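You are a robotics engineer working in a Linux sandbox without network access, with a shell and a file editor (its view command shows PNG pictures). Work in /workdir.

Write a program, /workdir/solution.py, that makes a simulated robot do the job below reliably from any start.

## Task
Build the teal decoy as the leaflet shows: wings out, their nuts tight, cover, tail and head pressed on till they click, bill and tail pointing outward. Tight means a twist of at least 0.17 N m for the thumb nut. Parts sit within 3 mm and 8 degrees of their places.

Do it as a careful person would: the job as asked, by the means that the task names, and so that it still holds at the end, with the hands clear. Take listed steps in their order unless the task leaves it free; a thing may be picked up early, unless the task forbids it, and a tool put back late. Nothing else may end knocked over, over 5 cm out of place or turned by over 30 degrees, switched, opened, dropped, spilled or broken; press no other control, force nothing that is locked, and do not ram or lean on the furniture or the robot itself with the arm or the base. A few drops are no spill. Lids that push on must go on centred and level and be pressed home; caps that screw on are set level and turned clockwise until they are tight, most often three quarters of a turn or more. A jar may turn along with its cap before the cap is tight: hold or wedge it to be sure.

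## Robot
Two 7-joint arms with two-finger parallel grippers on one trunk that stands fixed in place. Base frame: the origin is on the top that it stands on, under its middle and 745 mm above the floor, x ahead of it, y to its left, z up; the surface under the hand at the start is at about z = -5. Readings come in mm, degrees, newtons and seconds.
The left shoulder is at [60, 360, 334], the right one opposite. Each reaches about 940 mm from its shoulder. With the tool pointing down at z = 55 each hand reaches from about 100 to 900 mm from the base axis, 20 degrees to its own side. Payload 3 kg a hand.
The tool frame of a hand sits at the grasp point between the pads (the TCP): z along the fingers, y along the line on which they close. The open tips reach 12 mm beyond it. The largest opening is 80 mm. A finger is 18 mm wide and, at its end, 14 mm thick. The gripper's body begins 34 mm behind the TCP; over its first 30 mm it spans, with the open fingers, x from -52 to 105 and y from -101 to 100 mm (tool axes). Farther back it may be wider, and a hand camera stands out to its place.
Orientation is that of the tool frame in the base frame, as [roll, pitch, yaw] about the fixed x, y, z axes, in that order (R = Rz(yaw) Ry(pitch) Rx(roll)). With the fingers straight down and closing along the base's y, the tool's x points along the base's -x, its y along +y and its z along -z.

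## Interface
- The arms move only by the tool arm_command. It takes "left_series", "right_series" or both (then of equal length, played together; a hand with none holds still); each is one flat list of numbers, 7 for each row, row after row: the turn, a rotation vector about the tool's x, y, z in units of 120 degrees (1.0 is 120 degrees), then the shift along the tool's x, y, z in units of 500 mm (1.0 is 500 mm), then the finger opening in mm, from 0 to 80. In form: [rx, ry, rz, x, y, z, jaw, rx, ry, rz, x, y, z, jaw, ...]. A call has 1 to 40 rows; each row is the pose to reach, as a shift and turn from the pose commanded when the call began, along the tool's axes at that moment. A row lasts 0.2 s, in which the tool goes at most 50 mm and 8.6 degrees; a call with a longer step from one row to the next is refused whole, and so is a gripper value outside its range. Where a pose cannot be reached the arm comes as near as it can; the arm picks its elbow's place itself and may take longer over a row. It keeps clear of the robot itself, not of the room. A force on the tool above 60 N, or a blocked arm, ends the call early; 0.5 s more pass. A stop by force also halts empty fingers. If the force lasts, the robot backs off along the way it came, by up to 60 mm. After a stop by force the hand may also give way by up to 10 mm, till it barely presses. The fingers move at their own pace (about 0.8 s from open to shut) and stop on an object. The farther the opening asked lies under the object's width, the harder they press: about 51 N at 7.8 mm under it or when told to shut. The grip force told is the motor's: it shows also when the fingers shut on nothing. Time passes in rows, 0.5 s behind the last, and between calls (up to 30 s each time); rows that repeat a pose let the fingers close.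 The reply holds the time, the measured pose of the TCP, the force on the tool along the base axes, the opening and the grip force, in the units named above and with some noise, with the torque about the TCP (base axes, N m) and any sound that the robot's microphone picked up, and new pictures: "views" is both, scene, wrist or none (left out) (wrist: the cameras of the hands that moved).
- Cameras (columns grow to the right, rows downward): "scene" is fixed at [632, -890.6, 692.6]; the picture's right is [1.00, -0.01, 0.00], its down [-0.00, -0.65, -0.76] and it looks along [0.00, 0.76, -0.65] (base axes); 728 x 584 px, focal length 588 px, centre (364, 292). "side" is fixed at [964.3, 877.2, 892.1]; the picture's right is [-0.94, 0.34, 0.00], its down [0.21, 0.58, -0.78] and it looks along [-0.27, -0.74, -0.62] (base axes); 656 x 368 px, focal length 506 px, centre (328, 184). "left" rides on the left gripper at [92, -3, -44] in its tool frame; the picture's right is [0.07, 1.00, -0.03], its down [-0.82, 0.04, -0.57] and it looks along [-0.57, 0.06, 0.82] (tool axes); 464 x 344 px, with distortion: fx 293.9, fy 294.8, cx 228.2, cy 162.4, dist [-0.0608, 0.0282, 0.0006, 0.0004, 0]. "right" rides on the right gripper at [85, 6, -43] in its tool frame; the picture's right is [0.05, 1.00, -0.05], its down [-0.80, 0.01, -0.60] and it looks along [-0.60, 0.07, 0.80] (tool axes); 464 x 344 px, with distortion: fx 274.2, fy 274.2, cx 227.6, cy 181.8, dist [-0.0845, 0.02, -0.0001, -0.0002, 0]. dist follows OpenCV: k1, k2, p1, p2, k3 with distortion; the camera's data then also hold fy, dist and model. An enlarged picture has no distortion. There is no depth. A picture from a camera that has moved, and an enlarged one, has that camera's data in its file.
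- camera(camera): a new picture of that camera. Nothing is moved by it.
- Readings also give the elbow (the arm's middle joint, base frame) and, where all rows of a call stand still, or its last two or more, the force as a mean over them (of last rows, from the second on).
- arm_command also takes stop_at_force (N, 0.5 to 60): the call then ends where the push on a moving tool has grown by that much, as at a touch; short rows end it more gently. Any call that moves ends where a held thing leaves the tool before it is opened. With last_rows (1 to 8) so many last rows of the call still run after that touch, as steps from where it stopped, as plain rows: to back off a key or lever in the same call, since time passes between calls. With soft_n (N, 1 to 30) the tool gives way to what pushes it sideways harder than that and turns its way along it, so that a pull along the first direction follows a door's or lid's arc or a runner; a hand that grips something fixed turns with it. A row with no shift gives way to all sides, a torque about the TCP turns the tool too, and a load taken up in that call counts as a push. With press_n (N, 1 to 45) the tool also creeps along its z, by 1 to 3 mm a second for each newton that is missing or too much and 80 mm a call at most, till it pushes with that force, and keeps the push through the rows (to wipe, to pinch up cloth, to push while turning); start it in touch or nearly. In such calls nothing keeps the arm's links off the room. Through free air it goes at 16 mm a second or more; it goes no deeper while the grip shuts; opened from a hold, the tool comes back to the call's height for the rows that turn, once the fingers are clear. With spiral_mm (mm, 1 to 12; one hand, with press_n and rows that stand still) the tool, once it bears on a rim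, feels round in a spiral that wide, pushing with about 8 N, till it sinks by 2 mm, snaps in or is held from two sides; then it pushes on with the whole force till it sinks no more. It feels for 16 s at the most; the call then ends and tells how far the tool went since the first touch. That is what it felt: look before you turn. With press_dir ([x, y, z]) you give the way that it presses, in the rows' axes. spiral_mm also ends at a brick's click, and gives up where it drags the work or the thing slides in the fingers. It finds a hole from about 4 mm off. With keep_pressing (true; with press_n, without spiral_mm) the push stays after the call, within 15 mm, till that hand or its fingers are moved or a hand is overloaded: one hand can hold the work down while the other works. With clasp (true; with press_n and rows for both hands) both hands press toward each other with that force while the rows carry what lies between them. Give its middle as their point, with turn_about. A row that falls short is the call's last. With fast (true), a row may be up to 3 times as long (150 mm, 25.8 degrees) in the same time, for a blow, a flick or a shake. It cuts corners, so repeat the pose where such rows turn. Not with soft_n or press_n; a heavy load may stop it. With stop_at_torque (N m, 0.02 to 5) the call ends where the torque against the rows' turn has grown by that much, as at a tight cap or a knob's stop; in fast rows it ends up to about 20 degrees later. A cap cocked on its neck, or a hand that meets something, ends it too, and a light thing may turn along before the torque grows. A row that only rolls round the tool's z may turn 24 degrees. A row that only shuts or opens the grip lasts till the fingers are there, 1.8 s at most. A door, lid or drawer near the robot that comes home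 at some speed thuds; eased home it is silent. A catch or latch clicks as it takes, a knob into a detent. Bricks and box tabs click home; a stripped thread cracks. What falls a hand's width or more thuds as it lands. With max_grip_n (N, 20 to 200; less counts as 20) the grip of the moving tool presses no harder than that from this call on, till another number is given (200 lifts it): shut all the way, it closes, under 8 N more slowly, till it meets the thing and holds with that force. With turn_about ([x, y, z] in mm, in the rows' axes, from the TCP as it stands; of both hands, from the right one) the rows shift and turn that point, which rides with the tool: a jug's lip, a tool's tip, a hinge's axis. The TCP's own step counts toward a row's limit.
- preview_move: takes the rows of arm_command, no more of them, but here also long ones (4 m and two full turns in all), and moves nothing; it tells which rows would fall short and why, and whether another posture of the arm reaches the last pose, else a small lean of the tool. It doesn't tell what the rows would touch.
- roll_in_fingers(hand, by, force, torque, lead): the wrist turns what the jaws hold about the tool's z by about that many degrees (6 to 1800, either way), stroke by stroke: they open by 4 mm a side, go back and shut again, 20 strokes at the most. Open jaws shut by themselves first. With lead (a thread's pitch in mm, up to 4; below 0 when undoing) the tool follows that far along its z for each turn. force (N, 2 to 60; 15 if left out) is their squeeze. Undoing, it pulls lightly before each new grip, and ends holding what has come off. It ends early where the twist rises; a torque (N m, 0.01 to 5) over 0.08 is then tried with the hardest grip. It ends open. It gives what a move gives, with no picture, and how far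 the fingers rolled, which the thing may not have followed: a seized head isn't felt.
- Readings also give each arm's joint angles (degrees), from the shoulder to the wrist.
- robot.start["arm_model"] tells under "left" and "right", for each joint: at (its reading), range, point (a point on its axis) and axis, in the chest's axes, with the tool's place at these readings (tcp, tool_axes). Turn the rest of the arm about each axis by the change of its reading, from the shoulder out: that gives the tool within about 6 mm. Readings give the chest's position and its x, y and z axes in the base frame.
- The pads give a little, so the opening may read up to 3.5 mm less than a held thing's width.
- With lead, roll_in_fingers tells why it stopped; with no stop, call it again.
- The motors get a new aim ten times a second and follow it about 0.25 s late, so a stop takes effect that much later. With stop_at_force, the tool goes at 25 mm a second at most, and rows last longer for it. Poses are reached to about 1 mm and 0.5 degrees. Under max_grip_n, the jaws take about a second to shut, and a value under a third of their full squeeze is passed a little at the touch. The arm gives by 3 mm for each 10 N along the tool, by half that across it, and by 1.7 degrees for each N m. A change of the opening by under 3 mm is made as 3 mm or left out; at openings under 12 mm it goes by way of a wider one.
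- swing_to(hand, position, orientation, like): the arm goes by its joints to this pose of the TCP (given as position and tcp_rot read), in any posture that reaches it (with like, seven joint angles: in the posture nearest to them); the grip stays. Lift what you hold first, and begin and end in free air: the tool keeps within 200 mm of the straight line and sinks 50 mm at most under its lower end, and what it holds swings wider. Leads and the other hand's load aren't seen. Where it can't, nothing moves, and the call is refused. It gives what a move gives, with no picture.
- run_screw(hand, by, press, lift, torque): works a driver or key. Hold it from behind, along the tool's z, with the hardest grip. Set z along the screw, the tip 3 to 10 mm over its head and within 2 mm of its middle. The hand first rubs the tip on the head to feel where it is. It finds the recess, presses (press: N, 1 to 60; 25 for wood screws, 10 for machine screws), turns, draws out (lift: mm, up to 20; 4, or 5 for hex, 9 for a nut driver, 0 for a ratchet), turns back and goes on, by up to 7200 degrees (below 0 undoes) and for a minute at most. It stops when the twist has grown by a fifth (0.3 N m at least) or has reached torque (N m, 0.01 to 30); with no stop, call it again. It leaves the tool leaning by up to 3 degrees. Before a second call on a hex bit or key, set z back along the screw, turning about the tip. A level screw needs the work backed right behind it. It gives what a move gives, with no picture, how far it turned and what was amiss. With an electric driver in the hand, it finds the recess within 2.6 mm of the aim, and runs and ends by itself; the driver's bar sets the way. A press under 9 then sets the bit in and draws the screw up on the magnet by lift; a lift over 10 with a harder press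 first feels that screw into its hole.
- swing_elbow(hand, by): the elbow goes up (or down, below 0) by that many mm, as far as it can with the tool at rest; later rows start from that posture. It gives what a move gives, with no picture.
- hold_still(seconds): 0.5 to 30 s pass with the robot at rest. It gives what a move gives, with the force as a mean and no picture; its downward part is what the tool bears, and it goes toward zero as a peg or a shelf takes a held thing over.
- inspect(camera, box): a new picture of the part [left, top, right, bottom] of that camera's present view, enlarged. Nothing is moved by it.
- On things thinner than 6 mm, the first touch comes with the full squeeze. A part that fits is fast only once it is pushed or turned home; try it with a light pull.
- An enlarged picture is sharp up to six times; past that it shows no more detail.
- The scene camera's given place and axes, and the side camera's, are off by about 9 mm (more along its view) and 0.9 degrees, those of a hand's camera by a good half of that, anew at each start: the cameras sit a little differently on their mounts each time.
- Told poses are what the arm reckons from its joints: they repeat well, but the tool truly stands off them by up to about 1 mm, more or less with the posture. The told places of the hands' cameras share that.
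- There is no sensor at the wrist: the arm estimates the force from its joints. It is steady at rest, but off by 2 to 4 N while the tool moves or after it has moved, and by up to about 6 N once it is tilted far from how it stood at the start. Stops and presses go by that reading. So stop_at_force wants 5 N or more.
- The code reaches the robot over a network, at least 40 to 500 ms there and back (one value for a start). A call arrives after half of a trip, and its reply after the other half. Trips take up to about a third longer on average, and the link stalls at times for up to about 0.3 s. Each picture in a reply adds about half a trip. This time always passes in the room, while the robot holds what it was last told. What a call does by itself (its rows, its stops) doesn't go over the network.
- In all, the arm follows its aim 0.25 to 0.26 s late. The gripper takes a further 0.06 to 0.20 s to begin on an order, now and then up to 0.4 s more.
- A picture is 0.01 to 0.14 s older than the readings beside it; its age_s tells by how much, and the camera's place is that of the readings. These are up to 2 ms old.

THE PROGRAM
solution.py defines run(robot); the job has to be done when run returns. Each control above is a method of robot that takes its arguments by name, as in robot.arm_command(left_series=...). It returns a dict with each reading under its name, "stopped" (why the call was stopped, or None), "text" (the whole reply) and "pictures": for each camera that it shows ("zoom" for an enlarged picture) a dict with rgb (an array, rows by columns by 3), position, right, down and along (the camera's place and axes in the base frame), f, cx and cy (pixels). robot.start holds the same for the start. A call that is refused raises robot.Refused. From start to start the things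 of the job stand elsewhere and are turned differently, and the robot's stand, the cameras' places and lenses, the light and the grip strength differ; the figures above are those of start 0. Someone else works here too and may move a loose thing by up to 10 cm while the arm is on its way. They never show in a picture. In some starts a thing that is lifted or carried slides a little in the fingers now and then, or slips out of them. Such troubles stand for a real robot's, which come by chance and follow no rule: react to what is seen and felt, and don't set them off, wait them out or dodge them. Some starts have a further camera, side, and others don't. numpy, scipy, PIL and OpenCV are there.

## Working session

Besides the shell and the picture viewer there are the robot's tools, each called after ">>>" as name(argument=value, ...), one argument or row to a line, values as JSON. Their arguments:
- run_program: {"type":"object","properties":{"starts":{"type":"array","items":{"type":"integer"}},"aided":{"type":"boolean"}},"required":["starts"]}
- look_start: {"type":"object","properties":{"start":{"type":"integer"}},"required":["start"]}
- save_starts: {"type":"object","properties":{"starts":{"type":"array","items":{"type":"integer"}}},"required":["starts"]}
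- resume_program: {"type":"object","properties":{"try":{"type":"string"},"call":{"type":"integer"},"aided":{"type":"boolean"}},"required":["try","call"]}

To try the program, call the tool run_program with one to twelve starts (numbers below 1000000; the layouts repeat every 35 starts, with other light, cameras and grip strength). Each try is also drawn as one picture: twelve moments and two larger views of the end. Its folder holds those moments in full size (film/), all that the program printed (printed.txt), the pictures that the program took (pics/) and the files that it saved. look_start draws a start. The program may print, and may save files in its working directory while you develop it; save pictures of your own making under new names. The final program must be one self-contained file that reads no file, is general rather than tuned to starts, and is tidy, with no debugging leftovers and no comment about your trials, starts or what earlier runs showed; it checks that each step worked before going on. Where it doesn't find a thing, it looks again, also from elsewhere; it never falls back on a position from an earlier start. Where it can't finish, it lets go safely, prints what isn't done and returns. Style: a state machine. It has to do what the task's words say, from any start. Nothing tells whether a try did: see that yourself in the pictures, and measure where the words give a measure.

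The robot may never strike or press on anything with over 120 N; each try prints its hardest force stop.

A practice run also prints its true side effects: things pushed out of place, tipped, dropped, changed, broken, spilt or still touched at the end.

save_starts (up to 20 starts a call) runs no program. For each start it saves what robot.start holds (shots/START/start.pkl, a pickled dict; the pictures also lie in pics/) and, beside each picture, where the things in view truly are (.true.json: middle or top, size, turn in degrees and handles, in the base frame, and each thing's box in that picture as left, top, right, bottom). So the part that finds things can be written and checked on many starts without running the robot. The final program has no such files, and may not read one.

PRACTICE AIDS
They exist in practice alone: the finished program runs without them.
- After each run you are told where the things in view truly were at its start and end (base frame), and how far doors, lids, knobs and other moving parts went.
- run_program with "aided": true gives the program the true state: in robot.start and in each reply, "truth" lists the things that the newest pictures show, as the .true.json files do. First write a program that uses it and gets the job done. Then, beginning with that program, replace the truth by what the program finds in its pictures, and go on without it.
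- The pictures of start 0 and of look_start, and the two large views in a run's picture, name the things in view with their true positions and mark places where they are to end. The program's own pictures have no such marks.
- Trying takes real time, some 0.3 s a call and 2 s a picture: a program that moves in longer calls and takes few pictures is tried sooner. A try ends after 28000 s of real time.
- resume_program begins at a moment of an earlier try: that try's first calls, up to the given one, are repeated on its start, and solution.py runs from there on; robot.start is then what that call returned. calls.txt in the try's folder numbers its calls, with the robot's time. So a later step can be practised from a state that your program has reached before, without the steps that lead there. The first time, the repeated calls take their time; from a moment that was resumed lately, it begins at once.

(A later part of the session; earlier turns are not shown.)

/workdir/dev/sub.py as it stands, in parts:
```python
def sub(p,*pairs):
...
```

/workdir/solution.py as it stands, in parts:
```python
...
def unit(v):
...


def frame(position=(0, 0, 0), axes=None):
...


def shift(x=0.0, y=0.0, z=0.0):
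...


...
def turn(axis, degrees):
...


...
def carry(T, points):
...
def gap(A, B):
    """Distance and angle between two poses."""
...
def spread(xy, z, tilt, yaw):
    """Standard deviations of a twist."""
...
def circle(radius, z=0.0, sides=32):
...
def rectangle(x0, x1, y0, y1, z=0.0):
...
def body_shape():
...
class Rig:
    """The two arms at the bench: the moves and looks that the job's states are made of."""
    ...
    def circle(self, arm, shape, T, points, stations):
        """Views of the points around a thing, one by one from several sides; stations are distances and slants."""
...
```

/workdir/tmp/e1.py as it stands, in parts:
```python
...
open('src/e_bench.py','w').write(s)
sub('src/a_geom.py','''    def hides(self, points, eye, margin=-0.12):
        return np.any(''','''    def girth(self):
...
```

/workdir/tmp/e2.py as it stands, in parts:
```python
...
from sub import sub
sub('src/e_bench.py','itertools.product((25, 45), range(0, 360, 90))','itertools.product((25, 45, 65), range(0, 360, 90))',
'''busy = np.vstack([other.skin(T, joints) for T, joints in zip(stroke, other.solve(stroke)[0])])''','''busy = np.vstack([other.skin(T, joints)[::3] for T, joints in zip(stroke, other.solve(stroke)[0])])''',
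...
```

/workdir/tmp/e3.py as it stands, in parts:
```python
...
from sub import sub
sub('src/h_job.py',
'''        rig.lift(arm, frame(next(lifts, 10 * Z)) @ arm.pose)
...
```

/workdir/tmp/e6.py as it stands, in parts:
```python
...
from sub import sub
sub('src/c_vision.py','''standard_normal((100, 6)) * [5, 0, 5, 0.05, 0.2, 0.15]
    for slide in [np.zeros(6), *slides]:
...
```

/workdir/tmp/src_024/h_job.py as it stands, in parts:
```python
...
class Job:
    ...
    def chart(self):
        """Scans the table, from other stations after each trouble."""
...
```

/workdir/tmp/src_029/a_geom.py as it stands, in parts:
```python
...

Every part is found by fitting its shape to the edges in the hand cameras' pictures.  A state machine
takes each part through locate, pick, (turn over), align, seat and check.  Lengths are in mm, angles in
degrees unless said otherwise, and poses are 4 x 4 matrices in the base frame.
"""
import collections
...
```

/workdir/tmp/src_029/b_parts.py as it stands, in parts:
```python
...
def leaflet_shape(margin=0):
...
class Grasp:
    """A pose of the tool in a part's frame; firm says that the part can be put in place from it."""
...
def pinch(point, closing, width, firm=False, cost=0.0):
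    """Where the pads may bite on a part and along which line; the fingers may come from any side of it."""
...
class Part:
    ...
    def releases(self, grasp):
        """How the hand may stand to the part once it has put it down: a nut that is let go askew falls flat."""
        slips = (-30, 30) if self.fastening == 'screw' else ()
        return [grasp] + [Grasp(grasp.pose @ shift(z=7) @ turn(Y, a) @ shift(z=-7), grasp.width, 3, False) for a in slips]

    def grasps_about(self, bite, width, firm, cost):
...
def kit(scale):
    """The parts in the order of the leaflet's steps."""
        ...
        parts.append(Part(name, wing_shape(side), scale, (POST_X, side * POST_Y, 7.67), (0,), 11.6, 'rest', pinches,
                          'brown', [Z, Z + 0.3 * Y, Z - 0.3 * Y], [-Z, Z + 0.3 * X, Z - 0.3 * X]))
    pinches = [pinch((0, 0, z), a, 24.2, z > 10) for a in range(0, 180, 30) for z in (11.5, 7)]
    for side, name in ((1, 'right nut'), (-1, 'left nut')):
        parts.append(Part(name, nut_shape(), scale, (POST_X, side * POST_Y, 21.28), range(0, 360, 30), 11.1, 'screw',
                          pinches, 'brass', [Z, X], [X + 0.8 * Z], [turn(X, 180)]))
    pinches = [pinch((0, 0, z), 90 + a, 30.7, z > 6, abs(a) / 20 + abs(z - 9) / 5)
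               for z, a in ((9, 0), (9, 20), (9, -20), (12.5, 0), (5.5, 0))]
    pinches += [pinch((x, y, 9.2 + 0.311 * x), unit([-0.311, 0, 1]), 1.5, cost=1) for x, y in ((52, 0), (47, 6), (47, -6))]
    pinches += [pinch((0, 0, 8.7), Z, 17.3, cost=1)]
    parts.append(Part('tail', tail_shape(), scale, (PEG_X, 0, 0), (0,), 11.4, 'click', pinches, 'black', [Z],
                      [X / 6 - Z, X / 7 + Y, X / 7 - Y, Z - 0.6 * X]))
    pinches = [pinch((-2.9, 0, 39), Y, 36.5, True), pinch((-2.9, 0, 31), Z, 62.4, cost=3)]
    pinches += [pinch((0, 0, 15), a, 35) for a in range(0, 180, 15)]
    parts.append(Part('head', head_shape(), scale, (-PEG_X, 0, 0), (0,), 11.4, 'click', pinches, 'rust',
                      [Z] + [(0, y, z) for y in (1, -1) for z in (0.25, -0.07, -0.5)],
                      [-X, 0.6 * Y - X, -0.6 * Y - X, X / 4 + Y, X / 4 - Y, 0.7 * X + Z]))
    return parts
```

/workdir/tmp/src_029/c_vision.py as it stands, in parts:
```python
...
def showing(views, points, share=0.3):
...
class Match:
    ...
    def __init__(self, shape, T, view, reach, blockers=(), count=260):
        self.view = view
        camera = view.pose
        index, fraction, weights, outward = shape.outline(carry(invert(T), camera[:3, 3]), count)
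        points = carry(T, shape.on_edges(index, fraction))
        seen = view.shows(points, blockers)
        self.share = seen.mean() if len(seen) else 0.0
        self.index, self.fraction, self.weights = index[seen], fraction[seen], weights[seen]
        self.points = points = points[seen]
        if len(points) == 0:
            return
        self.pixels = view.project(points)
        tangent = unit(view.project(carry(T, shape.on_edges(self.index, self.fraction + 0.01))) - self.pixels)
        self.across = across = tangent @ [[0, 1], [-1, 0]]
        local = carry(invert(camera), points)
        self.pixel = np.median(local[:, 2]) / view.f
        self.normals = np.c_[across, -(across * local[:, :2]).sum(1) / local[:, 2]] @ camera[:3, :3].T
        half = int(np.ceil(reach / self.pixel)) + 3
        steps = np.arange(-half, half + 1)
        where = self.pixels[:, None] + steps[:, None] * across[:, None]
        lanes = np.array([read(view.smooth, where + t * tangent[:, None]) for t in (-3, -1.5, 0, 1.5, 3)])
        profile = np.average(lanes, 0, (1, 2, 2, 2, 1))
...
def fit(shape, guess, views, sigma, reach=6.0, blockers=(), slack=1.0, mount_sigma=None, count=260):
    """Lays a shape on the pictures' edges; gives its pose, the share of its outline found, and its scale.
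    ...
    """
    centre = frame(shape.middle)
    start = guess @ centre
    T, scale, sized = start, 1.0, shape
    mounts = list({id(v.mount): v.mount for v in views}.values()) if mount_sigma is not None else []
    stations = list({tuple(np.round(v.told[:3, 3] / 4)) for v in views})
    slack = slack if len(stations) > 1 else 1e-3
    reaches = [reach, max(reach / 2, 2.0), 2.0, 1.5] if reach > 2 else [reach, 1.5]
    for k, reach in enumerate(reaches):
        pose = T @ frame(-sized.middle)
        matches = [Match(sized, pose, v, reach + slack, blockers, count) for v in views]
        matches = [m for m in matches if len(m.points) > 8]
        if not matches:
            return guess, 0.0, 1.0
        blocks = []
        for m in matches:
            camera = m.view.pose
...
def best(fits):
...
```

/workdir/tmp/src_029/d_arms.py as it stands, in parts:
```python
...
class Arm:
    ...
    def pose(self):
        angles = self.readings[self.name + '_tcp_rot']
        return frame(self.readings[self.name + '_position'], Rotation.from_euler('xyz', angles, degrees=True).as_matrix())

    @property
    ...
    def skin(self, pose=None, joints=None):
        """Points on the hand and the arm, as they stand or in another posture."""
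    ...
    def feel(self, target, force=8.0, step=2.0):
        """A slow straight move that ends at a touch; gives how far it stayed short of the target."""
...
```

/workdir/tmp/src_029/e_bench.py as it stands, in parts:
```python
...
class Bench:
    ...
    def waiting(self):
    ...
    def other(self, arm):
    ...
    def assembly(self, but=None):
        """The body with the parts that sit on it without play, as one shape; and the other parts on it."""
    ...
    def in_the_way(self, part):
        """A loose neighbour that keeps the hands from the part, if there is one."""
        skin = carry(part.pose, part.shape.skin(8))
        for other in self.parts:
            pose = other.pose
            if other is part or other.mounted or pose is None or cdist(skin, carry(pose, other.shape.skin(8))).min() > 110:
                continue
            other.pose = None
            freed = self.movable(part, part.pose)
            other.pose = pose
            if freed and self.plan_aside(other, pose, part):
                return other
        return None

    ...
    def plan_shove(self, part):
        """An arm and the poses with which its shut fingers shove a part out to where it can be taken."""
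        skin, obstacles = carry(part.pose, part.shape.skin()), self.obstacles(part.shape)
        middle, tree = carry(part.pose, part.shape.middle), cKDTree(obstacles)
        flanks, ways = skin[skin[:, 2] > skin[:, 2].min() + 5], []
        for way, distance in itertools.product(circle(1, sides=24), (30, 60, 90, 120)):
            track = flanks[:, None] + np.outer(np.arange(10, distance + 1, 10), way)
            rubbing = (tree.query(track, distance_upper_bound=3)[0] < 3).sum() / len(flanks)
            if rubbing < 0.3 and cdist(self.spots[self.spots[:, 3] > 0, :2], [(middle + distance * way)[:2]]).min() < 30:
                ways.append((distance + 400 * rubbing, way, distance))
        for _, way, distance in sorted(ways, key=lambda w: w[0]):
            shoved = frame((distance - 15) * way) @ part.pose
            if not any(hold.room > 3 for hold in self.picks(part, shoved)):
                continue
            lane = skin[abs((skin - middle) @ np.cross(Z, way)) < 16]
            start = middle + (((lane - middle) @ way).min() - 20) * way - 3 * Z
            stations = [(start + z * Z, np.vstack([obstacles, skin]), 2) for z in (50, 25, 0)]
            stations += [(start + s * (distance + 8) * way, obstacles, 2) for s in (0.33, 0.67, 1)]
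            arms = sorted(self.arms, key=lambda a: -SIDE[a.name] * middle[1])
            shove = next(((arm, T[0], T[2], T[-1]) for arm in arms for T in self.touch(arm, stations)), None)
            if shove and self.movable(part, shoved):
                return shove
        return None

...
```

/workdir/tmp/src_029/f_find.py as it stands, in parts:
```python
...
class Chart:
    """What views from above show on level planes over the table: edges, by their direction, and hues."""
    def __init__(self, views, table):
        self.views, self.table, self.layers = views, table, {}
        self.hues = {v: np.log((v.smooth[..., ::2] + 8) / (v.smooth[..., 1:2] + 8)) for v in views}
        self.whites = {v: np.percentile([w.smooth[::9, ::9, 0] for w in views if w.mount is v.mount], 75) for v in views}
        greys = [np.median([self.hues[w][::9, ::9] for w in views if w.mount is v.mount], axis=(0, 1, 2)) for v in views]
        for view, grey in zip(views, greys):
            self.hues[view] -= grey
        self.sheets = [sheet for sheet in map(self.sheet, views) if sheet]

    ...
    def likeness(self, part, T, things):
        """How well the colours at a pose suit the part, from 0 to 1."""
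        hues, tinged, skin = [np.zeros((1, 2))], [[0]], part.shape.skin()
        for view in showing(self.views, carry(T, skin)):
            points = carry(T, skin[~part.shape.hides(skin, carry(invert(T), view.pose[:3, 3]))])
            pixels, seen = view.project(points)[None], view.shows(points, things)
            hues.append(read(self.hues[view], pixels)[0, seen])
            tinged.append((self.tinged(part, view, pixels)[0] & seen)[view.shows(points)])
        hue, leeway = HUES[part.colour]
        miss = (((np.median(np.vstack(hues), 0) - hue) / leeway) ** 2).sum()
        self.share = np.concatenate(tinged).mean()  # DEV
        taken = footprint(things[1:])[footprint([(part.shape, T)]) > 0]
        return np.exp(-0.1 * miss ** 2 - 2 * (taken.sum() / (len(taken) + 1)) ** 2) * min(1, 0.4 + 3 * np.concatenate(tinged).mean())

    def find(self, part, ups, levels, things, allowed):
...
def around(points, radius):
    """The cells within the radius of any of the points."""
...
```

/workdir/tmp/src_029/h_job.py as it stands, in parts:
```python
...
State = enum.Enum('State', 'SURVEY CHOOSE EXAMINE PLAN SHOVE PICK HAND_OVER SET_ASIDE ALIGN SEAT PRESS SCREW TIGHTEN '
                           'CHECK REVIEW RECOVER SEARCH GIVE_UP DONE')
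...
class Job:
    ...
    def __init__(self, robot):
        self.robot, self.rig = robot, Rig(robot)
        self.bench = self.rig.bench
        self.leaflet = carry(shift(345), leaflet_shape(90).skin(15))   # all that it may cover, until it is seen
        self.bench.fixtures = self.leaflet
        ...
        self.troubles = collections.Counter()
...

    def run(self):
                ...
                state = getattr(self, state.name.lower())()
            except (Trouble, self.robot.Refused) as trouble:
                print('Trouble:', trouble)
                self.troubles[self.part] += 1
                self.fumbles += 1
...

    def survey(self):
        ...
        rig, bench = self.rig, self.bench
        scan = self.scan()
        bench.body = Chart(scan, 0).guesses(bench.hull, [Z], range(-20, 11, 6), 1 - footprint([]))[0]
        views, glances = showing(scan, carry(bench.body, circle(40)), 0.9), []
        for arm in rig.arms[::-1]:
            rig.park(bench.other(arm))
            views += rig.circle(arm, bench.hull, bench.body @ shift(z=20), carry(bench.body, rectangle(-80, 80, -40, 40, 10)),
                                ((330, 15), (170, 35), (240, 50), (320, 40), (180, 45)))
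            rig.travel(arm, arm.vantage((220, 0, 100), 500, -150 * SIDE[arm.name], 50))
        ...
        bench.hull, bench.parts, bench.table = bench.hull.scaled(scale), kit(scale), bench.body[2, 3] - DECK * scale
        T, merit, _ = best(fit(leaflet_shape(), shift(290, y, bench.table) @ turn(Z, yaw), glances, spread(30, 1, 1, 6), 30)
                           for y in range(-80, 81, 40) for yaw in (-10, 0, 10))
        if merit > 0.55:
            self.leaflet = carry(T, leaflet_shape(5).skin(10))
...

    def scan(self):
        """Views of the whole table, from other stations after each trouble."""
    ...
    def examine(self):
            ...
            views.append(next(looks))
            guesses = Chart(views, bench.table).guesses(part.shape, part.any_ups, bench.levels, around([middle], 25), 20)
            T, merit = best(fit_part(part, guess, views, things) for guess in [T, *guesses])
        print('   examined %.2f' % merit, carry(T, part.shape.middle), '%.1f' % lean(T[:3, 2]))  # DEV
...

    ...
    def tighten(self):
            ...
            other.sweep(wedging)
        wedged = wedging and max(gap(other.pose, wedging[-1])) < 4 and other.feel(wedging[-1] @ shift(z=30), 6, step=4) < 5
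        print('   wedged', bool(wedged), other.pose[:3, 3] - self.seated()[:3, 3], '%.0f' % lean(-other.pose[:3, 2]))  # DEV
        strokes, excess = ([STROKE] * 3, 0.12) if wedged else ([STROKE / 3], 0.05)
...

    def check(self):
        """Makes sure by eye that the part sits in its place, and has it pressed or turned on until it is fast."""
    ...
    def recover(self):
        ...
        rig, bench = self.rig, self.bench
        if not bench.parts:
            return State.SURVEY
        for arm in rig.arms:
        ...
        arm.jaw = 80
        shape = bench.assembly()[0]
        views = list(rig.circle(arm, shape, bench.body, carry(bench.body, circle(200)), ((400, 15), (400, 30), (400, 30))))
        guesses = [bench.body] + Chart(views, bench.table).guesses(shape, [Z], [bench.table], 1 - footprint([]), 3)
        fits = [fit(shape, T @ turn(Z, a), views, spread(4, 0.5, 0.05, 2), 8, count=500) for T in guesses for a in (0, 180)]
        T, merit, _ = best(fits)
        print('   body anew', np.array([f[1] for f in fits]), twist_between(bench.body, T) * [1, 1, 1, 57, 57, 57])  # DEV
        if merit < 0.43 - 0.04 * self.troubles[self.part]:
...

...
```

```bash
cd /workdir && cat > tmp/tidy1.py <<'E'
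import sys; sys.path.insert(0,'dev')
from sub import sub
sub('src/b_parts.py',
"""        return [grasp] + [Grasp(grasp.pose @ shift(z=7) @ turn(Y, a) @ shift(z=-7), grasp.width, 3, False) for a in slips]
""",
"""        poses = [grasp.pose @ shift(z=7) @ turn(Y, a) @ shift(z=-7) for a in slips]
        return [grasp] + [Grasp(pose, grasp.width, 3, False) for pose in poses]
""",
"""    pinches += [pinch((x, y, 9.2 + 0.311 * x), unit([-0.311, 0, 1]), 1.5, cost=1) for x, y in ((52, 0), (47, 6), (47, -6))]
""",
"""    pinches += [pinch((x, y, 9.2 + 0.311 * x), unit([-0.311, 0, 1]), 1.5, cost=1)
                for x, y in ((52, 0), (47, 6), (47, -6))]
""")
sub('src/c_vision.py',
"""        self.share = seen.mean() if len(seen) else 0.0
""","",
"self.across = across = tangent","across = tangent",
"for k, reach in enumerate(reaches):","for reach in reaches:")
sub('src/d_arms.py',
"""        angles = self.readings[self.name + '_tcp_rot']
        return frame(self.readings[self.name + '_position'], Rotation.from_euler('xyz', angles, degrees=True).as_matrix())
""",
"""        axes = Rotation.from_euler('xyz', self.readings[self.name + '_tcp_rot'], degrees=True).as_matrix()
        return frame(self.readings[self.name + '_position'], axes)
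""")
sub('src/e_bench.py',
"""        for other in self.parts:
            pose = other.pose
            if other is part or other.mounted or pose is None or cdist(skin, carry(pose, other.shape.skin(8))).min() > 110:
""",
"""        for other in self.waiting():
            pose = other.pose
            if other is part or pose is None or cdist(skin, carry(pose, other.shape.skin(8))).min() > 110:
""",
"""        flanks, ways = skin[skin[:, 2] > skin[:, 2].min() + 5], []
""",
"""        flanks, bare, ways = skin[skin[:, 2] > skin[:, 2].min() + 5], self.spots[self.spots[:, 3] > 0, :2], []
""",
"cdist(self.spots[self.spots[:, 3] > 0, :2], [(middle","cdist(bare, [(middle")
sub('src/f_find.py',
"""        self.whites = {v: np.percentile([w.smooth[::9, ::9, 0] for w in views if w.mount is v.mount], 75) for v in views}
        greys = [np.median([self.hues[w][::9, ::9] for w in views if w.mount is v.mount], axis=(0, 1, 2)) for v in views]
""",
"""        alike = {v: [w for w in views if w.mount is v.mount] for v in views}   # the views of the same camera
        self.whites = {v: np.percentile([w.smooth[::9, ::9, 0] for w in alike[v]], 75) for v in views}
        greys = [np.median([self.hues[w][::9, ::9] for w in alike[v]], axis=(0, 1, 2)) for v in views]
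""",
"""        self.share = np.concatenate(tinged).mean()  # DEV
""","",
"""        return np.exp(-0.1 * miss ** 2 - 2 * (taken.sum() / (len(taken) + 1)) ** 2) * min(1, 0.4 + 3 * np.concatenate(tinged).mean())
""",
"""        overlap = taken.sum() / (len(taken) + 1)
        return np.exp(-0.1 * miss ** 2 - 2 * overlap ** 2) * min(1, 0.4 + 3 * np.concatenate(tinged).mean())
""")
sub('src/h_job.py',
"""        views, glances = showing(scan, carry(bench.body, circle(40)), 0.9), []
""",
"""        views, glances = showing(scan, carry(bench.body, circle(40)), 0.9), []
        deck = carry(bench.body, rectangle(-80, 80, -40, 40, 10))
""",
"carry(bench.body, rectangle(-80, 80, -40, 40, 10)),\n","deck,\n",
"""        T, merit, _ = best(fit(leaflet_shape(), shift(290, y, bench.table) @ turn(Z, yaw), glances, spread(30, 1, 1, 6), 30)
                           for y in range(-80, 81, 40) for yaw in (-10, 0, 10))
""",
"""        guesses = [shift(290, y, bench.table) @ turn(Z, yaw) for y in range(-80, 81, 40) for yaw in (-10, 0, 10)]
        T, merit, _ = best(fit(leaflet_shape(), guess, glances, spread(30, 1, 1, 6), 30) for guess in guesses)
""",
"""            guesses = Chart(views, bench.table).guesses(part.shape, part.any_ups, bench.levels, around([middle], 25), 20)
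""",
"""            chart = Chart(views, bench.table)
            guesses = chart.guesses(part.shape, part.any_ups, bench.levels, around([middle], 25), 20)
""",
"""        wedged = wedging and max(gap(other.pose, wedging[-1])) < 4 and other.feel(wedging[-1] @ shift(z=30), 6, step=4) < 5
""",
"""        wedged = (wedging and max(gap(other.pose, wedging[-1])) < 4
                  and other.feel(wedging[-1] @ shift(z=30), 6, step=4) < 5)
""",
"""        shape = bench.assembly()[0]
        views = list(rig.circle(arm, shape, bench.body, carry(bench.body, circle(200)), ((400, 15), (400, 30), (400, 30))))
""",
"""        shape, stations = bench.assembly()[0], ((400, 15), (400, 30), (400, 30))
        views = list(rig.circle(arm, shape, bench.body, carry(bench.body, circle(200)), stations))
""",
"""        fits = [fit(shape, T @ turn(Z, a), views, spread(4, 0.5, 0.05, 2), 8, count=500) for T in guesses for a in (0, 180)]
""",
"""        fits = [fit(shape, T @ turn(Z, a), views, spread(4, 0.5, 0.05, 2), 8, count=500)
                for T in guesses for a in (0, 180)]
""")
E
python3 tmp/tidy1.py && grep -n "\.share\|\.across" src/*.py dev/logwrap.py; python3 dev/build.py && awk 'length>120{print FILENAME":"FNR": "length": "$0}' solution.py; grep -n "print(" solution.py; python3 -c "import solution; print(len(solution.kit(1)))"
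```

```text
2018 lines
1360:        taken = footprint(things[1:])[footprint([(part.shape, T)]) > 0]
1381:        orange = cv2.morphologyEx((votes > 0) & ~cv2.dilate(footprint(things), disc(8)), cv2.MORPH_OPEN, disc(10))
1382:        covered = cv2.dilate(footprint(things[1:]), disc(24))
1409:    return footprint([(Shape([lathe([(radius, 0), (radius, 1)])]), frame(point)) for point in points])
1412:def footprint(things):
1658:                print('Trouble:', trouble)
1667:        bench.body = Chart(scan, 0).guesses(bench.hull, [Z], range(-20, 11, 6), 1 - footprint([]))[0]
1705:            found = chart.find(part, part.ups, bench.levels, things, 1 - (footprint(things) | vain))
1707:                odd = chart.find(part, part.any_ups, bench.levels, things, 1 - (footprint(things[:1]) | vain))
1708:                T, merit = chart.find(part, part.any_ups, [bench.body[2, 3] + 4], things, footprint(things[:1]) & ~vain)
1972:        print('In place, but not found to be fast: ' + ', '.join(doubts) if doubts else 'The decoy is built.')
1989:        guesses = [bench.body] + Chart(views, bench.table).guesses(shape, [Z], [bench.table], 1 - footprint([]), 3)
2008:        print('Not done:', ', '.join(p.name for p in self.bench.parts or kit(1) if p is self.part or not p.mounted))
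2013:                print('Trouble:', trouble)
10
```

View /workdir/start0/pics/000_scene.png

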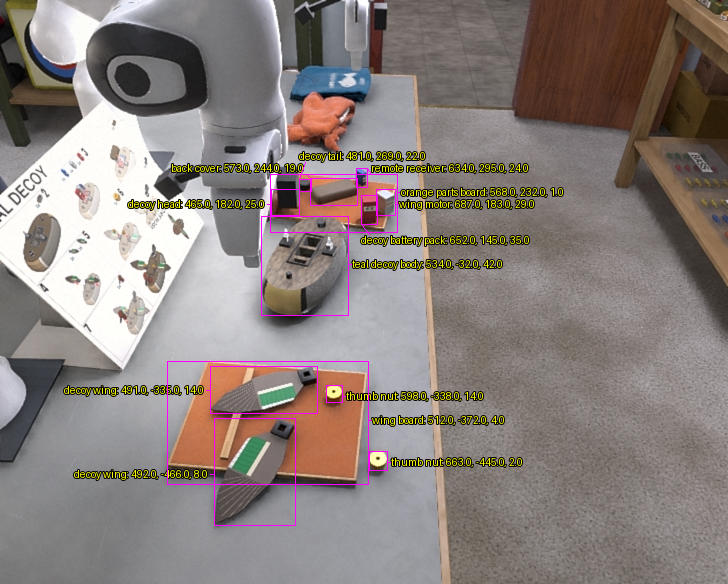

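```bash
cd /workdir && cat > tmp/tidy2.py <<'E'
import sys; sys.path.insert(0,'dev')
from sub import sub
sub('src/h_job.py',
"""        self.robot, self.rig = robot, Rig(robot)
        self.bench = self.rig.bench
""",
"""        self.rig = Rig(robot)
        self.robot = robot  # DEV
        self.bench = self.rig.bench
        self.mishaps = Trouble, robot.Refused, ValueError, cv2.error   # the last two: nothing to fit or plan with
""",
"""            except (Trouble, self.robot.Refused) as trouble:
                print('Trouble:', trouble)
                self.troubles""",
"""            except self.mishaps as trouble:
                print('Trouble:', trouble)
                self.troubles""",
"except (Trouble, self.robot.Refused) as trouble:","except self.mishaps as trouble:",
"""        scan = self.scan()
        bench.body = Chart""",
"""        scan, bench.hull = self.scan(), body_shape()
        bench.body = Chart""",
"""        if not bench.parts:
            return State.SURVEY""",
"""        if not self.part:
            return State.SURVEY""")
sub('src/a_geom.py',
"""Every part is found by fitting its shape to the edges in the hand cameras' pictures.  A state machine
takes each part through locate, pick, (turn over), align, seat and check.  Lengths are in mm, angles in
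degrees unless said otherwise, and poses are 4 x 4 matrices in the base frame.
""",
"""Every thing is found by fitting its shape to the edges in the hand cameras' pictures.  The state machine
(Job, at the end) surveys the table and then takes each part through

    CHOOSE > EXAMINE > PLAN > PICK > ALIGN > SEAT > CHECK,

with HAND_OVER, SET_ASIDE or SHOVE for a part that lies badly, and with PRESS or SCREW and TIGHTEN until it
is fast.  Any trouble leads to RECOVER and SEARCH, which look again, and too many troubles to GIVE_UP.

Lengths are in mm, angles in degrees unless said otherwise, and poses are 4 x 4 matrices in the base frame.
""")
E
python3 tmp/tidy2.py && python3 dev/build.py && awk 'length>120{print FILENAME":"FNR": "length": "$0}' solution.py; python3 -c "import solution; print(len(solution.kit(1)))"; grep -n "self.robot" solution.py; grep -n "DEV\|pickle\|open(" solution.py; md5sum solution.py; cp solution.py tmp/final_030.py
```

```text
2025 lines
10
735:        self.robot, self.name, self.readings = robot, name, readings
825:        reply = getattr(self.robot, control)(**arguments)
914:        return self.robot.inspect(camera=self.name, box=[int(v) for v in corners.ravel()])['pictures']['zoom']
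f04ef93a614a5afc0553f5605288ad4c  solution.py
```

>>> run_program(
  starts=[210,211,212,213,214,215,216,217],
)

```text
start 210: the program ran to its end; ended at 1940 s after 683 calls; force stops 0; side effects: none; picture: runs/030_start210/film.png
truly, at the start (base frame, mm): teal decoy body middle [534.0, -32.0, 42.0], turned -107.0 degrees; decoy battery pack middle [652.0, 145.0, 35.0], turned 8.0 degrees; wing motor middle [687.0, 183.0, 29.0], turned 40.0 degrees; remote receiver middle [634.0, 295.0, 24.0], turned -137.0 degrees; decoy wing middle [492.0, -466.0, 8.0], turned 156.0 degrees; decoy wing middle [491.0, -335.0, 14.0], turned -69.0 degrees; back cover middle [573.0, 244.0, 19.0], turned -152.0 degrees; thumb nut middle [598.0, -338.0, 14.0], turned 29.0 degrees; thumb nut middle [663.0, -445.0, 2.0], turned 87.0 degrees; decoy tail middle [481.0, 269.0, 22.0], turned -172.0 degrees; decoy head middle [465.0, 182.0, 25.0], turned 153.0 degrees; orange parts board middle [568.0, 232.0, 1.0], turned 80.0 degrees; wing board middle [512.0, -372.0, 4.0], turned 86.0 degrees
truly, at the end (base frame, mm): teal decoy body middle [529.0, -37.0, 42.0], turned -120.0 degrees; decoy battery pack middle [543.0, -14.0, 47.0], turned -120.0 degrees; wing motor middle [525.0, -44.0, 53.0], turned 60.0 degrees; remote receiver middle [510.0, -69.0, 57.0], turned -120.0 degrees; decoy wing middle [627.0, -94.0, 71.0], turned -120.0 degrees; decoy wing middle [432.0, 19.0, 71.0], turned -120.0 degrees; back cover middle [529.0, -38.0, 69.0], turned 60.0 degrees; thumb nut middle [570.0, -52.0, 85.0], turned -167.0 degrees; thumb nut middle [497.0, -9.0, 85.0], turned -50.0 degrees; decoy tail middle [209.0, 361.0, 4.0], turned -121.0 degrees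; decoy head middle [465.0, 182.0, 25.0], turned 153.0 degrees; orange t-shirt middle [523.0, 599.0, 23.0], its own corners (two of the hem, then the upper outer ends) [[568.0, 471.0, -3.0], [541.0, 697.0, -4.0], [431.0, 594.0, -1.0], [480.0, 522.0, -4.0]], the middle of its top edge [446.0, 624.0, 8.0], 18% lying open; wing board middle [512.0, -372.0, 4.0], turned 86.0 degrees; orange parts board middle [568.0, 232.0, 1.0], turned 80.0 degrees
Trouble: the body is not where it was
Trouble: the body is not where it was
Trouble: the tail slipped out of the left hand
Trouble: the tail is not where it was
Trouble: the tail is not found
Trouble: the tail is not found
Trouble: the tail is not found
Trouble: the tail is not found
Trouble: the tail is not found
Trouble: the tail is not found
Trouble: the tail is not found
Not done: tail, head

start 211: the program ran to its end; ended at 1378 s after 399 calls; force stops 0; side effects: none; picture: runs/030_start211/film.png
truly, at the start (base frame, mm): teal decoy body middle [598.0, -22.0, 46.0], turned 11.0 degrees; decoy battery pack middle [623.0, 204.0, 26.0], turned 120.0 degrees; wing motor middle [634.0, 352.0, 32.0], turned -119.0 degrees; remote receiver middle [652.0, 404.0, 27.0], turned -17.0 degrees; decoy wing middle [505.0, -318.0, 16.0], turned -68.0 degrees; decoy wing middle [489.0, -199.0, 18.0], turned 71.0 degrees; back cover middle [582.0, 296.0, 21.0], turned -82.0 degrees; thumb nut middle [607.0, -237.0, 18.0], turned -166.0 degrees; thumb nut middle [636.0, -325.0, 18.0], turned -36.0 degrees; decoy tail middle [436.0, 344.0, 24.0], turned 109.0 degrees; decoy head middle [450.0, 232.0, 27.0], turned -7.0 degrees; wing board middle [521.0, -261.0, 8.0], turned 85.0 degrees; orange parts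 board middle [556.0, 311.0, 4.0], turned 111.0 degrees
truly, at the end (base frame, mm): teal decoy body middle [598.0, -23.0, 46.0], turned 11.0 degrees; decoy battery pack middle [571.0, -28.0, 51.0], turned 11.0 degrees; wing motor middle [606.0, -21.0, 57.0], turned -169.0 degrees; remote receiver middle [635.0, -16.0, 61.0], turned -170.0 degrees; decoy wing middle [577.0, 90.0, 76.0], turned 10.0 degrees; decoy wing middle [619.0, -136.0, 76.0], turned 10.0 degrees; back cover middle [599.0, -23.0, 73.0], turned -169.0 degrees; thumb nut middle [582.0, 18.0, 90.0], turned -12.0 degrees; thumb nut middle [598.0, -67.0, 90.0], turned 93.0 degrees; decoy tail middle [706.0, -2.0, 77.0], turned 11.0 degrees; decoy head middle [496.0, -42.0, 93.0], turned 10.0 degrees; orange t-shirt middle [476.0, 667.0, 25.0], its own corners (two of the hem, then the upper outer ends) [[528.0, 543.0, 0.0], [486.0, 767.0, -1.0], [384.0, 657.0, 2.0], [437.0, 588.0, -1.0]], the middle of its top edge [396.0, 688.0, 11.0], 18% lying open; orange parts board middle [556.0, 311.0, 4.0], turned 111.0 degrees; wing board middle [521.0, -261.0, 8.0], turned 85.0 degrees
The decoy is built.

start 212: the program ran to its end; ended at 1702 s after 499 calls; force stops 0; side effects: none; picture: runs/030_start212/film.png
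truly, at the start (base frame, mm): teal decoy body middle [547.0, 53.0, 41.0], turned 1.0 degrees; decoy battery pack middle [813.0, 318.0, 7.0], turned -87.0 degrees; wing motor middle [737.0, 370.0, 28.0], turned -62.0 degrees; remote receiver middle [723.0, 289.0, 23.0], turned 164.0 degrees; decoy wing middle [533.0, -362.0, 6.0], turned 130.0 degrees; decoy wing middle [507.0, -213.0, 11.0], turned -68.0 degrees; back cover middle [642.0, 327.0, 17.0], turned -27.0 degrees; thumb nut middle [670.0, -252.0, 11.0], turned -77.0 degrees; thumb nut middle [635.0, -179.0, 11.0], turned -119.0 degrees; decoy tail middle [551.0, 400.0, 21.0], turned 25.0 degrees; decoy head middle [522.0, 299.0, 24.0], turned -61.0 degrees; orange parts board middle [620.0, 357.0, -1.0], turned 90.0 degrees; wing board middle [557.0, -255.0, 1.0], turned 98.0 degrees
truly, at the end (base frame, mm): teal decoy body middle [547.0, 50.0, 41.0], turned -7.0 degrees; decoy battery pack middle [520.0, 54.0, 46.0], turned 173.0 degrees; wing motor middle [555.0, 49.0, 52.0], turned -7.0 degrees; remote receiver middle [584.0, 46.0, 57.0], turned 173.0 degrees; decoy wing middle [561.0, 165.0, 71.0], turned -7.0 degrees; decoy wing middle [532.0, -64.0, 71.0], turned -8.0 degrees; back cover middle [548.0, 50.0, 68.0], turned -7.0 degrees; thumb nut middle [544.0, 95.0, 85.0], turned 143.0 degrees; thumb nut middle [534.0, 8.0, 85.0], turned 51.0 degrees; decoy tail middle [657.0, 37.0, 72.0], turned -8.0 degrees; decoy head middle [444.0, 63.0, 88.0], turned -7.0 degrees; orange t-shirt middle [604.0, 709.0, 20.0], its own corners (two of the hem, then the upper outer ends) [[640.0, 578.0, -5.0], [629.0, 806.0, -6.0], [512.0, 710.0, -3.0], [555.0, 635.0, -6.0]], the middle of its top edge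 [529.0, 739.0, 6.0], 18% lying open; orange parts board middle [620.0, 357.0, -1.0], turned 90.0 degrees; wing board middle [557.0, -255.0, 1.0], turned 98.0 degrees
Trouble: the motor is not where it was
Trouble: the head slipped out of the left hand
The decoy is built.

start 213: the program ran to its end; ended at 1560 s after 432 calls; force stops 0; side effects: none; picture: runs/030_start213/film.png
truly, at the start (base frame, mm): teal decoy body middle [552.0, 47.0, 38.0], turned -98.0 degrees; decoy battery pack middle [632.0, 180.0, 6.0], turned -5.0 degrees; wing motor middle [584.0, 444.0, 13.0], turned 116.0 degrees; remote receiver middle [659.0, 338.0, 21.0], turned -162.0 degrees; decoy wing middle [535.0, -258.0, 8.0], turned -82.0 degrees; decoy wing middle [545.0, -159.0, 9.0], turned -89.0 degrees; back cover middle [616.0, 302.0, 15.0], turned 135.0 degrees; thumb nut middle [673.0, -240.0, 10.0], turned 12.0 degrees; thumb nut middle [703.0, -160.0, 10.0], turned -53.0 degrees; decoy tail middle [460.0, 342.0, 19.0], turned -16.0 degrees; decoy head middle [434.0, 269.0, 8.0], turned -69.0 degrees; wing board middle [567.0, -224.0, 0.0], turned 77.0 degrees; orange parts board middle [580.0, 318.0, -2.0], turned 107.0 degrees
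truly, at the end (base frame, mm): teal decoy body middle [553.0, 43.0, 38.0], turned -99.0 degrees; decoy battery pack middle [557.0, 69.0, 43.0], turned 81.0 degrees; wing motor middle [551.0, 34.0, 49.0], turned 81.0 degrees; remote receiver middle [547.0, 7.0, 53.0], turned 81.0 degrees; decoy wing middle [663.0, 25.0, 67.0], turned -99.0 degrees; decoy wing middle [443.0, 61.0, 67.0], turned -99.0 degrees; back cover middle [553.0, 42.0, 65.0], turned 81.0 degrees; thumb nut middle [512.0, 57.0, 81.0], turned -125.0 degrees; thumb nut middle [595.0, 44.0, 81.0], turned 167.0 degrees; decoy tail middle [536.0, -63.0, 68.0], turned -99.0 degrees; decoy head middle [568.0, 142.0, 84.0], turned -99.0 degrees; orange t-shirt middle [531.0, 720.0, 19.0], its own corners (two of the hem, then the upper outer ends) [[577.0, 593.0, -7.0], [547.0, 819.0, -7.0], [438.0, 714.0, -5.0], [488.0, 643.0, -7.0]], the middle of its top edge [453.0, 745.0, 4.0], 18% lying open; orange parts board middle [580.0, 318.0, -2.0], turned 107.0 degrees; wing board middle [567.0, -224.0, 0.0], turned 77.0 degrees
Trouble: the motor is stuck
The decoy is built.

start 214: the program ran to its end; ended at 1525 s after 458 calls; force stops 0; side effects: none; picture: runs/030_start214/film.png
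truly, at the start (base frame, mm): teal decoy body middle [501.0, 40.0, 45.0], turned -44.0 degrees; decoy battery pack middle [694.0, 247.0, 37.0], turned -31.0 degrees; wing motor middle [618.0, 387.0, 32.0], turned 81.0 degrees; remote receiver middle [737.0, 326.0, 10.0], turned 111.0 degrees; decoy wing middle [392.0, -356.0, 13.0], turned 69.0 degrees; decoy wing middle [451.0, -212.0, 15.0], turned 77.0 degrees; back cover middle [596.0, 323.0, 21.0], turned 14.0 degrees; thumb nut middle [620.0, -220.0, 15.0], turned -139.0 degrees; thumb nut middle [529.0, -286.0, 15.0], turned -89.0 degrees; decoy tail middle [484.0, 351.0, 24.0], turned 116.0 degrees; decoy head middle [553.0, 236.0, 41.0], turned -172.0 degrees; wing board middle [488.0, -274.0, 5.0], turned 79.0 degrees; orange parts board middle [586.0, 304.0, 3.0], turned 96.0 degrees; decoy leaflet middle [174.0, -25.0, 130.0], turned 84.0 degrees
truly, at the end (base frame, mm): teal decoy body middle [499.0, 37.0, 45.0], turned -46.0 degrees; decoy battery pack middle [480.0, 56.0, 50.0], turned -46.0 degrees; wing motor middle [505.0, 31.0, 56.0], turned 134.0 degrees; remote receiver middle [525.0, 10.0, 61.0], turned 134.0 degrees; decoy wing middle [582.0, 116.0, 75.0], turned -47.0 degrees; decoy wing middle [416.0, -43.0, 75.0], turned -46.0 degrees; back cover middle [499.0, 36.0, 72.0], turned -46.0 degrees; thumb nut middle [462.0, 12.0, 89.0], turned -143.0 degrees; thumb nut middle [525.0, 73.0, 89.0], turned -91.0 degrees; decoy tail middle [575.0, -43.0, 76.0], turned -46.0 degrees; decoy head middle [426.0, 111.0, 92.0], turned -46.0 degrees; orange t-shirt middle [556.0, 684.0, 24.0], its own corners (two of the hem, then the upper outer ends) [[596.0, 554.0, -1.0], [578.0, 781.0, -2.0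], [464.0, 683.0, 1.0], [510.0, 609.0, -2.0]], the middle of its top edge [480.0, 713.0, 10.0], 18% lying open; orange parts board middle [586.0, 304.0, 3.0], turned 96.0 degrees; wing board middle [488.0, -274.0, 5.0], turned 79.0 degrees
Trouble: the tail is not where it was
The decoy is built.

start 215: the program ran to its end; ended at 1481 s after 448 calls; force stops 0; side effects: none; picture: runs/030_start215/film.png
truly, at the start (base frame, mm): teal decoy body middle [467.0, -83.0, 41.0], turned -162.0 degrees; decoy battery pack middle [634.0, 380.0, 32.0], turned -41.0 degrees; wing motor middle [690.0, 228.0, 26.0], turned -37.0 degrees; remote receiver middle [638.0, 236.0, 21.0], turned 82.0 degrees; decoy wing middle [613.0, -312.0, 9.0], turned 114.0 degrees; decoy wing middle [584.0, -217.0, 9.0], turned -63.0 degrees; back cover middle [478.0, 112.0, 4.0], turned -5.0 degrees; thumb nut middle [715.0, -379.0, -1.0], turned -127.0 degrees; thumb nut middle [687.0, -172.0, 10.0], turned 152.0 degrees; decoy tail middle [470.0, 312.0, 18.0], turned -92.0 degrees; decoy head middle [589.0, 111.0, 10.0], turned -91.0 degrees; orange parts board middle [559.0, 281.0, -3.0], turned 98.0 degrees; wing board middle [614.0, -246.0, 0.0], turned 106.0 degrees
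truly, at the end (base frame, mm): teal decoy body middle [468.0, -84.0, 41.0], turned -164.0 degrees; decoy battery pack middle [494.0, -77.0, 46.0], turned -164.0 degrees; wing motor middle [459.0, -87.0, 52.0], turned -164.0 degrees; remote receiver middle [431.0, -94.0, 57.0], turned 16.0 degrees; decoy wing middle [499.0, -199.0, 72.0], turned -165.0 degrees; decoy wing middle [436.0, 31.0, 72.0], turned -165.0 degrees; back cover middle [467.0, -85.0, 69.0], turned -164.0 degrees; thumb nut middle [488.0, -125.0, 87.0], turned 126.0 degrees; thumb nut middle [463.0, -39.0, 87.0], turned 58.0 degrees; decoy tail middle [358.0, -115.0, 73.0], turned -164.0 degrees; decoy head middle [571.0, -55.0, 90.0], turned -164.0 degrees; orange t-shirt middle [490.0, 646.0, 19.0], its own corners (two of the hem, then the upper outer ends) [[545.0, 522.0, -7.0], [498.0, 745.0, -7.0], [398.0, 633.0, -5.0], [453.0, 566.0, -7.0]], the middle of its top edge [410.0, 665.0, 4.0], 18% lying open; orange parts board middle [559.0, 281.0, -3.0], turned 98.0 degrees; wing board middle [614.0, -246.0, 0.0], turned 106.0 degrees
Trouble: the right nut is not where it was
The decoy is built.

start 216: the program ran to its end; ended at 1706 s after 526 calls; force stops 0; side effects: none; picture: runs/030_start216/film.png
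truly, at the start (base frame, mm): teal decoy body middle [588.0, 41.0, 46.0], turned 160.0 degrees; decoy battery pack middle [710.0, 342.0, 25.0], turned -11.0 degrees; wing motor middle [653.0, 417.0, 32.0], turned 18.0 degrees; remote receiver middle [646.0, 222.0, 15.0], turned -103.0 degrees; decoy wing middle [513.0, -282.0, 12.0], turned -175.0 degrees; decoy wing middle [537.0, -133.0, 15.0], turned 83.0 degrees; back cover middle [578.0, 293.0, 22.0], turned 124.0 degrees; thumb nut middle [642.0, -190.0, 16.0], turned 27.0 degrees; thumb nut middle [638.0, -270.0, 16.0], turned -129.0 degrees; decoy tail middle [468.0, 389.0, 25.0], turned -75.0 degrees; decoy head middle [488.0, 285.0, 28.0], turned 147.0 degrees; wing board middle [544.0, -226.0, 6.0], turned 70.0 degrees; orange parts board middle [553.0, 349.0, 4.0], turned 93.0 degrees
truly, at the end (base frame, mm): teal decoy body middle [586.0, 45.0, 46.0], turned 164.0 degrees; decoy battery pack middle [612.0, 37.0, 50.0], turned -17.0 degrees; wing motor middle [578.0, 47.0, 56.0], turned -16.0 degrees; remote receiver middle [550.0, 55.0, 61.0], turned -16.0 degrees; decoy wing middle [553.0, -66.0, 76.0], turned 163.0 degrees; decoy wing middle [619.0, 155.0, 76.0], turned 163.0 degrees; back cover middle [585.0, 45.0, 73.0], turned 164.0 degrees; thumb nut middle [581.0, 1.0, 90.0], turned -115.0 degrees; thumb nut middle [605.0, 84.0, 90.0], turned 118.0 degrees; decoy tail middle [479.0, 76.0, 76.0], turned 164.0 degrees; decoy head middle [685.0, 15.0, 93.0], turned 163.0 degrees; orange t-shirt middle [535.0, 713.0, 25.0], its own corners (two of the hem, then the upper outer ends) [[576.0, 584.0, -1.0], [556.0, 811.0, -1.0], [443.0, 711.0, 1.0], [489.0, 637.0, -2.0]], the middle of its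 top edge [458.0, 741.0, 10.0], 18% lying open; orange parts board middle [553.0, 349.0, 4.0], turned 93.0 degrees; wing board middle [548.0, -223.0, 6.0], turned 71.0 degrees
Trouble: the motor slipped out of the left hand
Trouble: the left wing slipped out of the left hand
The decoy is built.

start 217: the program ran to its end; ended at 1959 s after 625 calls; force stops 0; side effects: none; picture: runs/030_start217/film.png
truly, at the start (base frame, mm): teal decoy body middle [602.0, -20.0, 44.0], turned 19.0 degrees; decoy battery pack middle [629.0, 192.0, 35.0], turned 80.0 degrees; wing motor middle [675.0, 326.0, 29.0], turned 118.0 degrees; remote receiver middle [581.0, 355.0, 25.0], turned 165.0 degrees; decoy wing middle [546.0, -305.0, 15.0], turned -80.0 degrees; decoy wing middle [573.0, -199.0, 14.0], turned 70.0 degrees; back cover middle [514.0, 144.0, 14.0], turned 11.0 degrees; thumb nut middle [752.0, -242.0, 3.0], turned 164.0 degrees; thumb nut middle [666.0, -297.0, 15.0], turned -1.0 degrees; decoy tail middle [456.0, 312.0, 22.0], turned 58.0 degrees; decoy head middle [467.0, 236.0, 25.0], turned -17.0 degrees; orange parts board middle [548.0, 269.0, 1.0], turned 80.0 degrees; wing board middle [583.0, -268.0, 5.0], turned 83.0 degrees
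truly, at the end (base frame, mm): teal decoy body middle [603.0, -22.0, 44.0], turned 5.0 degrees; decoy battery pack middle [576.0, -25.0, 48.0], turned -175.0 degrees; wing motor middle [611.0, -22.0, 54.0], turned 5.0 degrees; remote receiver middle [640.0, -19.0, 59.0], turned 5.0 degrees; decoy wing middle [593.0, 92.0, 73.0], turned 5.0 degrees; decoy wing middle [612.0, -137.0, 73.0], turned 5.0 degrees; back cover middle [604.0, -22.0, 71.0], turned 5.0 degrees; thumb nut middle [599.0, -66.0, 87.0], turned 176.0 degrees; thumb nut middle [591.0, 20.0, 87.0], turned -95.0 degrees; decoy tail middle [712.0, -12.0, 74.0], turned 7.0 degrees; decoy head middle [500.0, -32.0, 90.0], turned 5.0 degrees; orange t-shirt middle [477.0, 679.0, 23.0], its own corners (two of the hem, then the upper outer ends) [[532.0, 555.0, -3.0], [487.0, 778.0, -3.0], [386.0, 667.0, -1.0], [440.0, 599.0, -4.0]], the middle of its top edge [398.0, 698.0, 8.0], 18% lying open; orange parts board middle [548.0, 269.0, 1.0], turned 80.0 degrees; wing board middle [583.0, -268.0, 5.0], turned 83.0 degrees
Trouble: the battery slipped out of the left hand
Trouble: the right wing is not where it was
Trouble: the left wing slipped out of the right hand
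Trouble: the body is not where it was
Trouble: the body is not where it was
The decoy is built.
```

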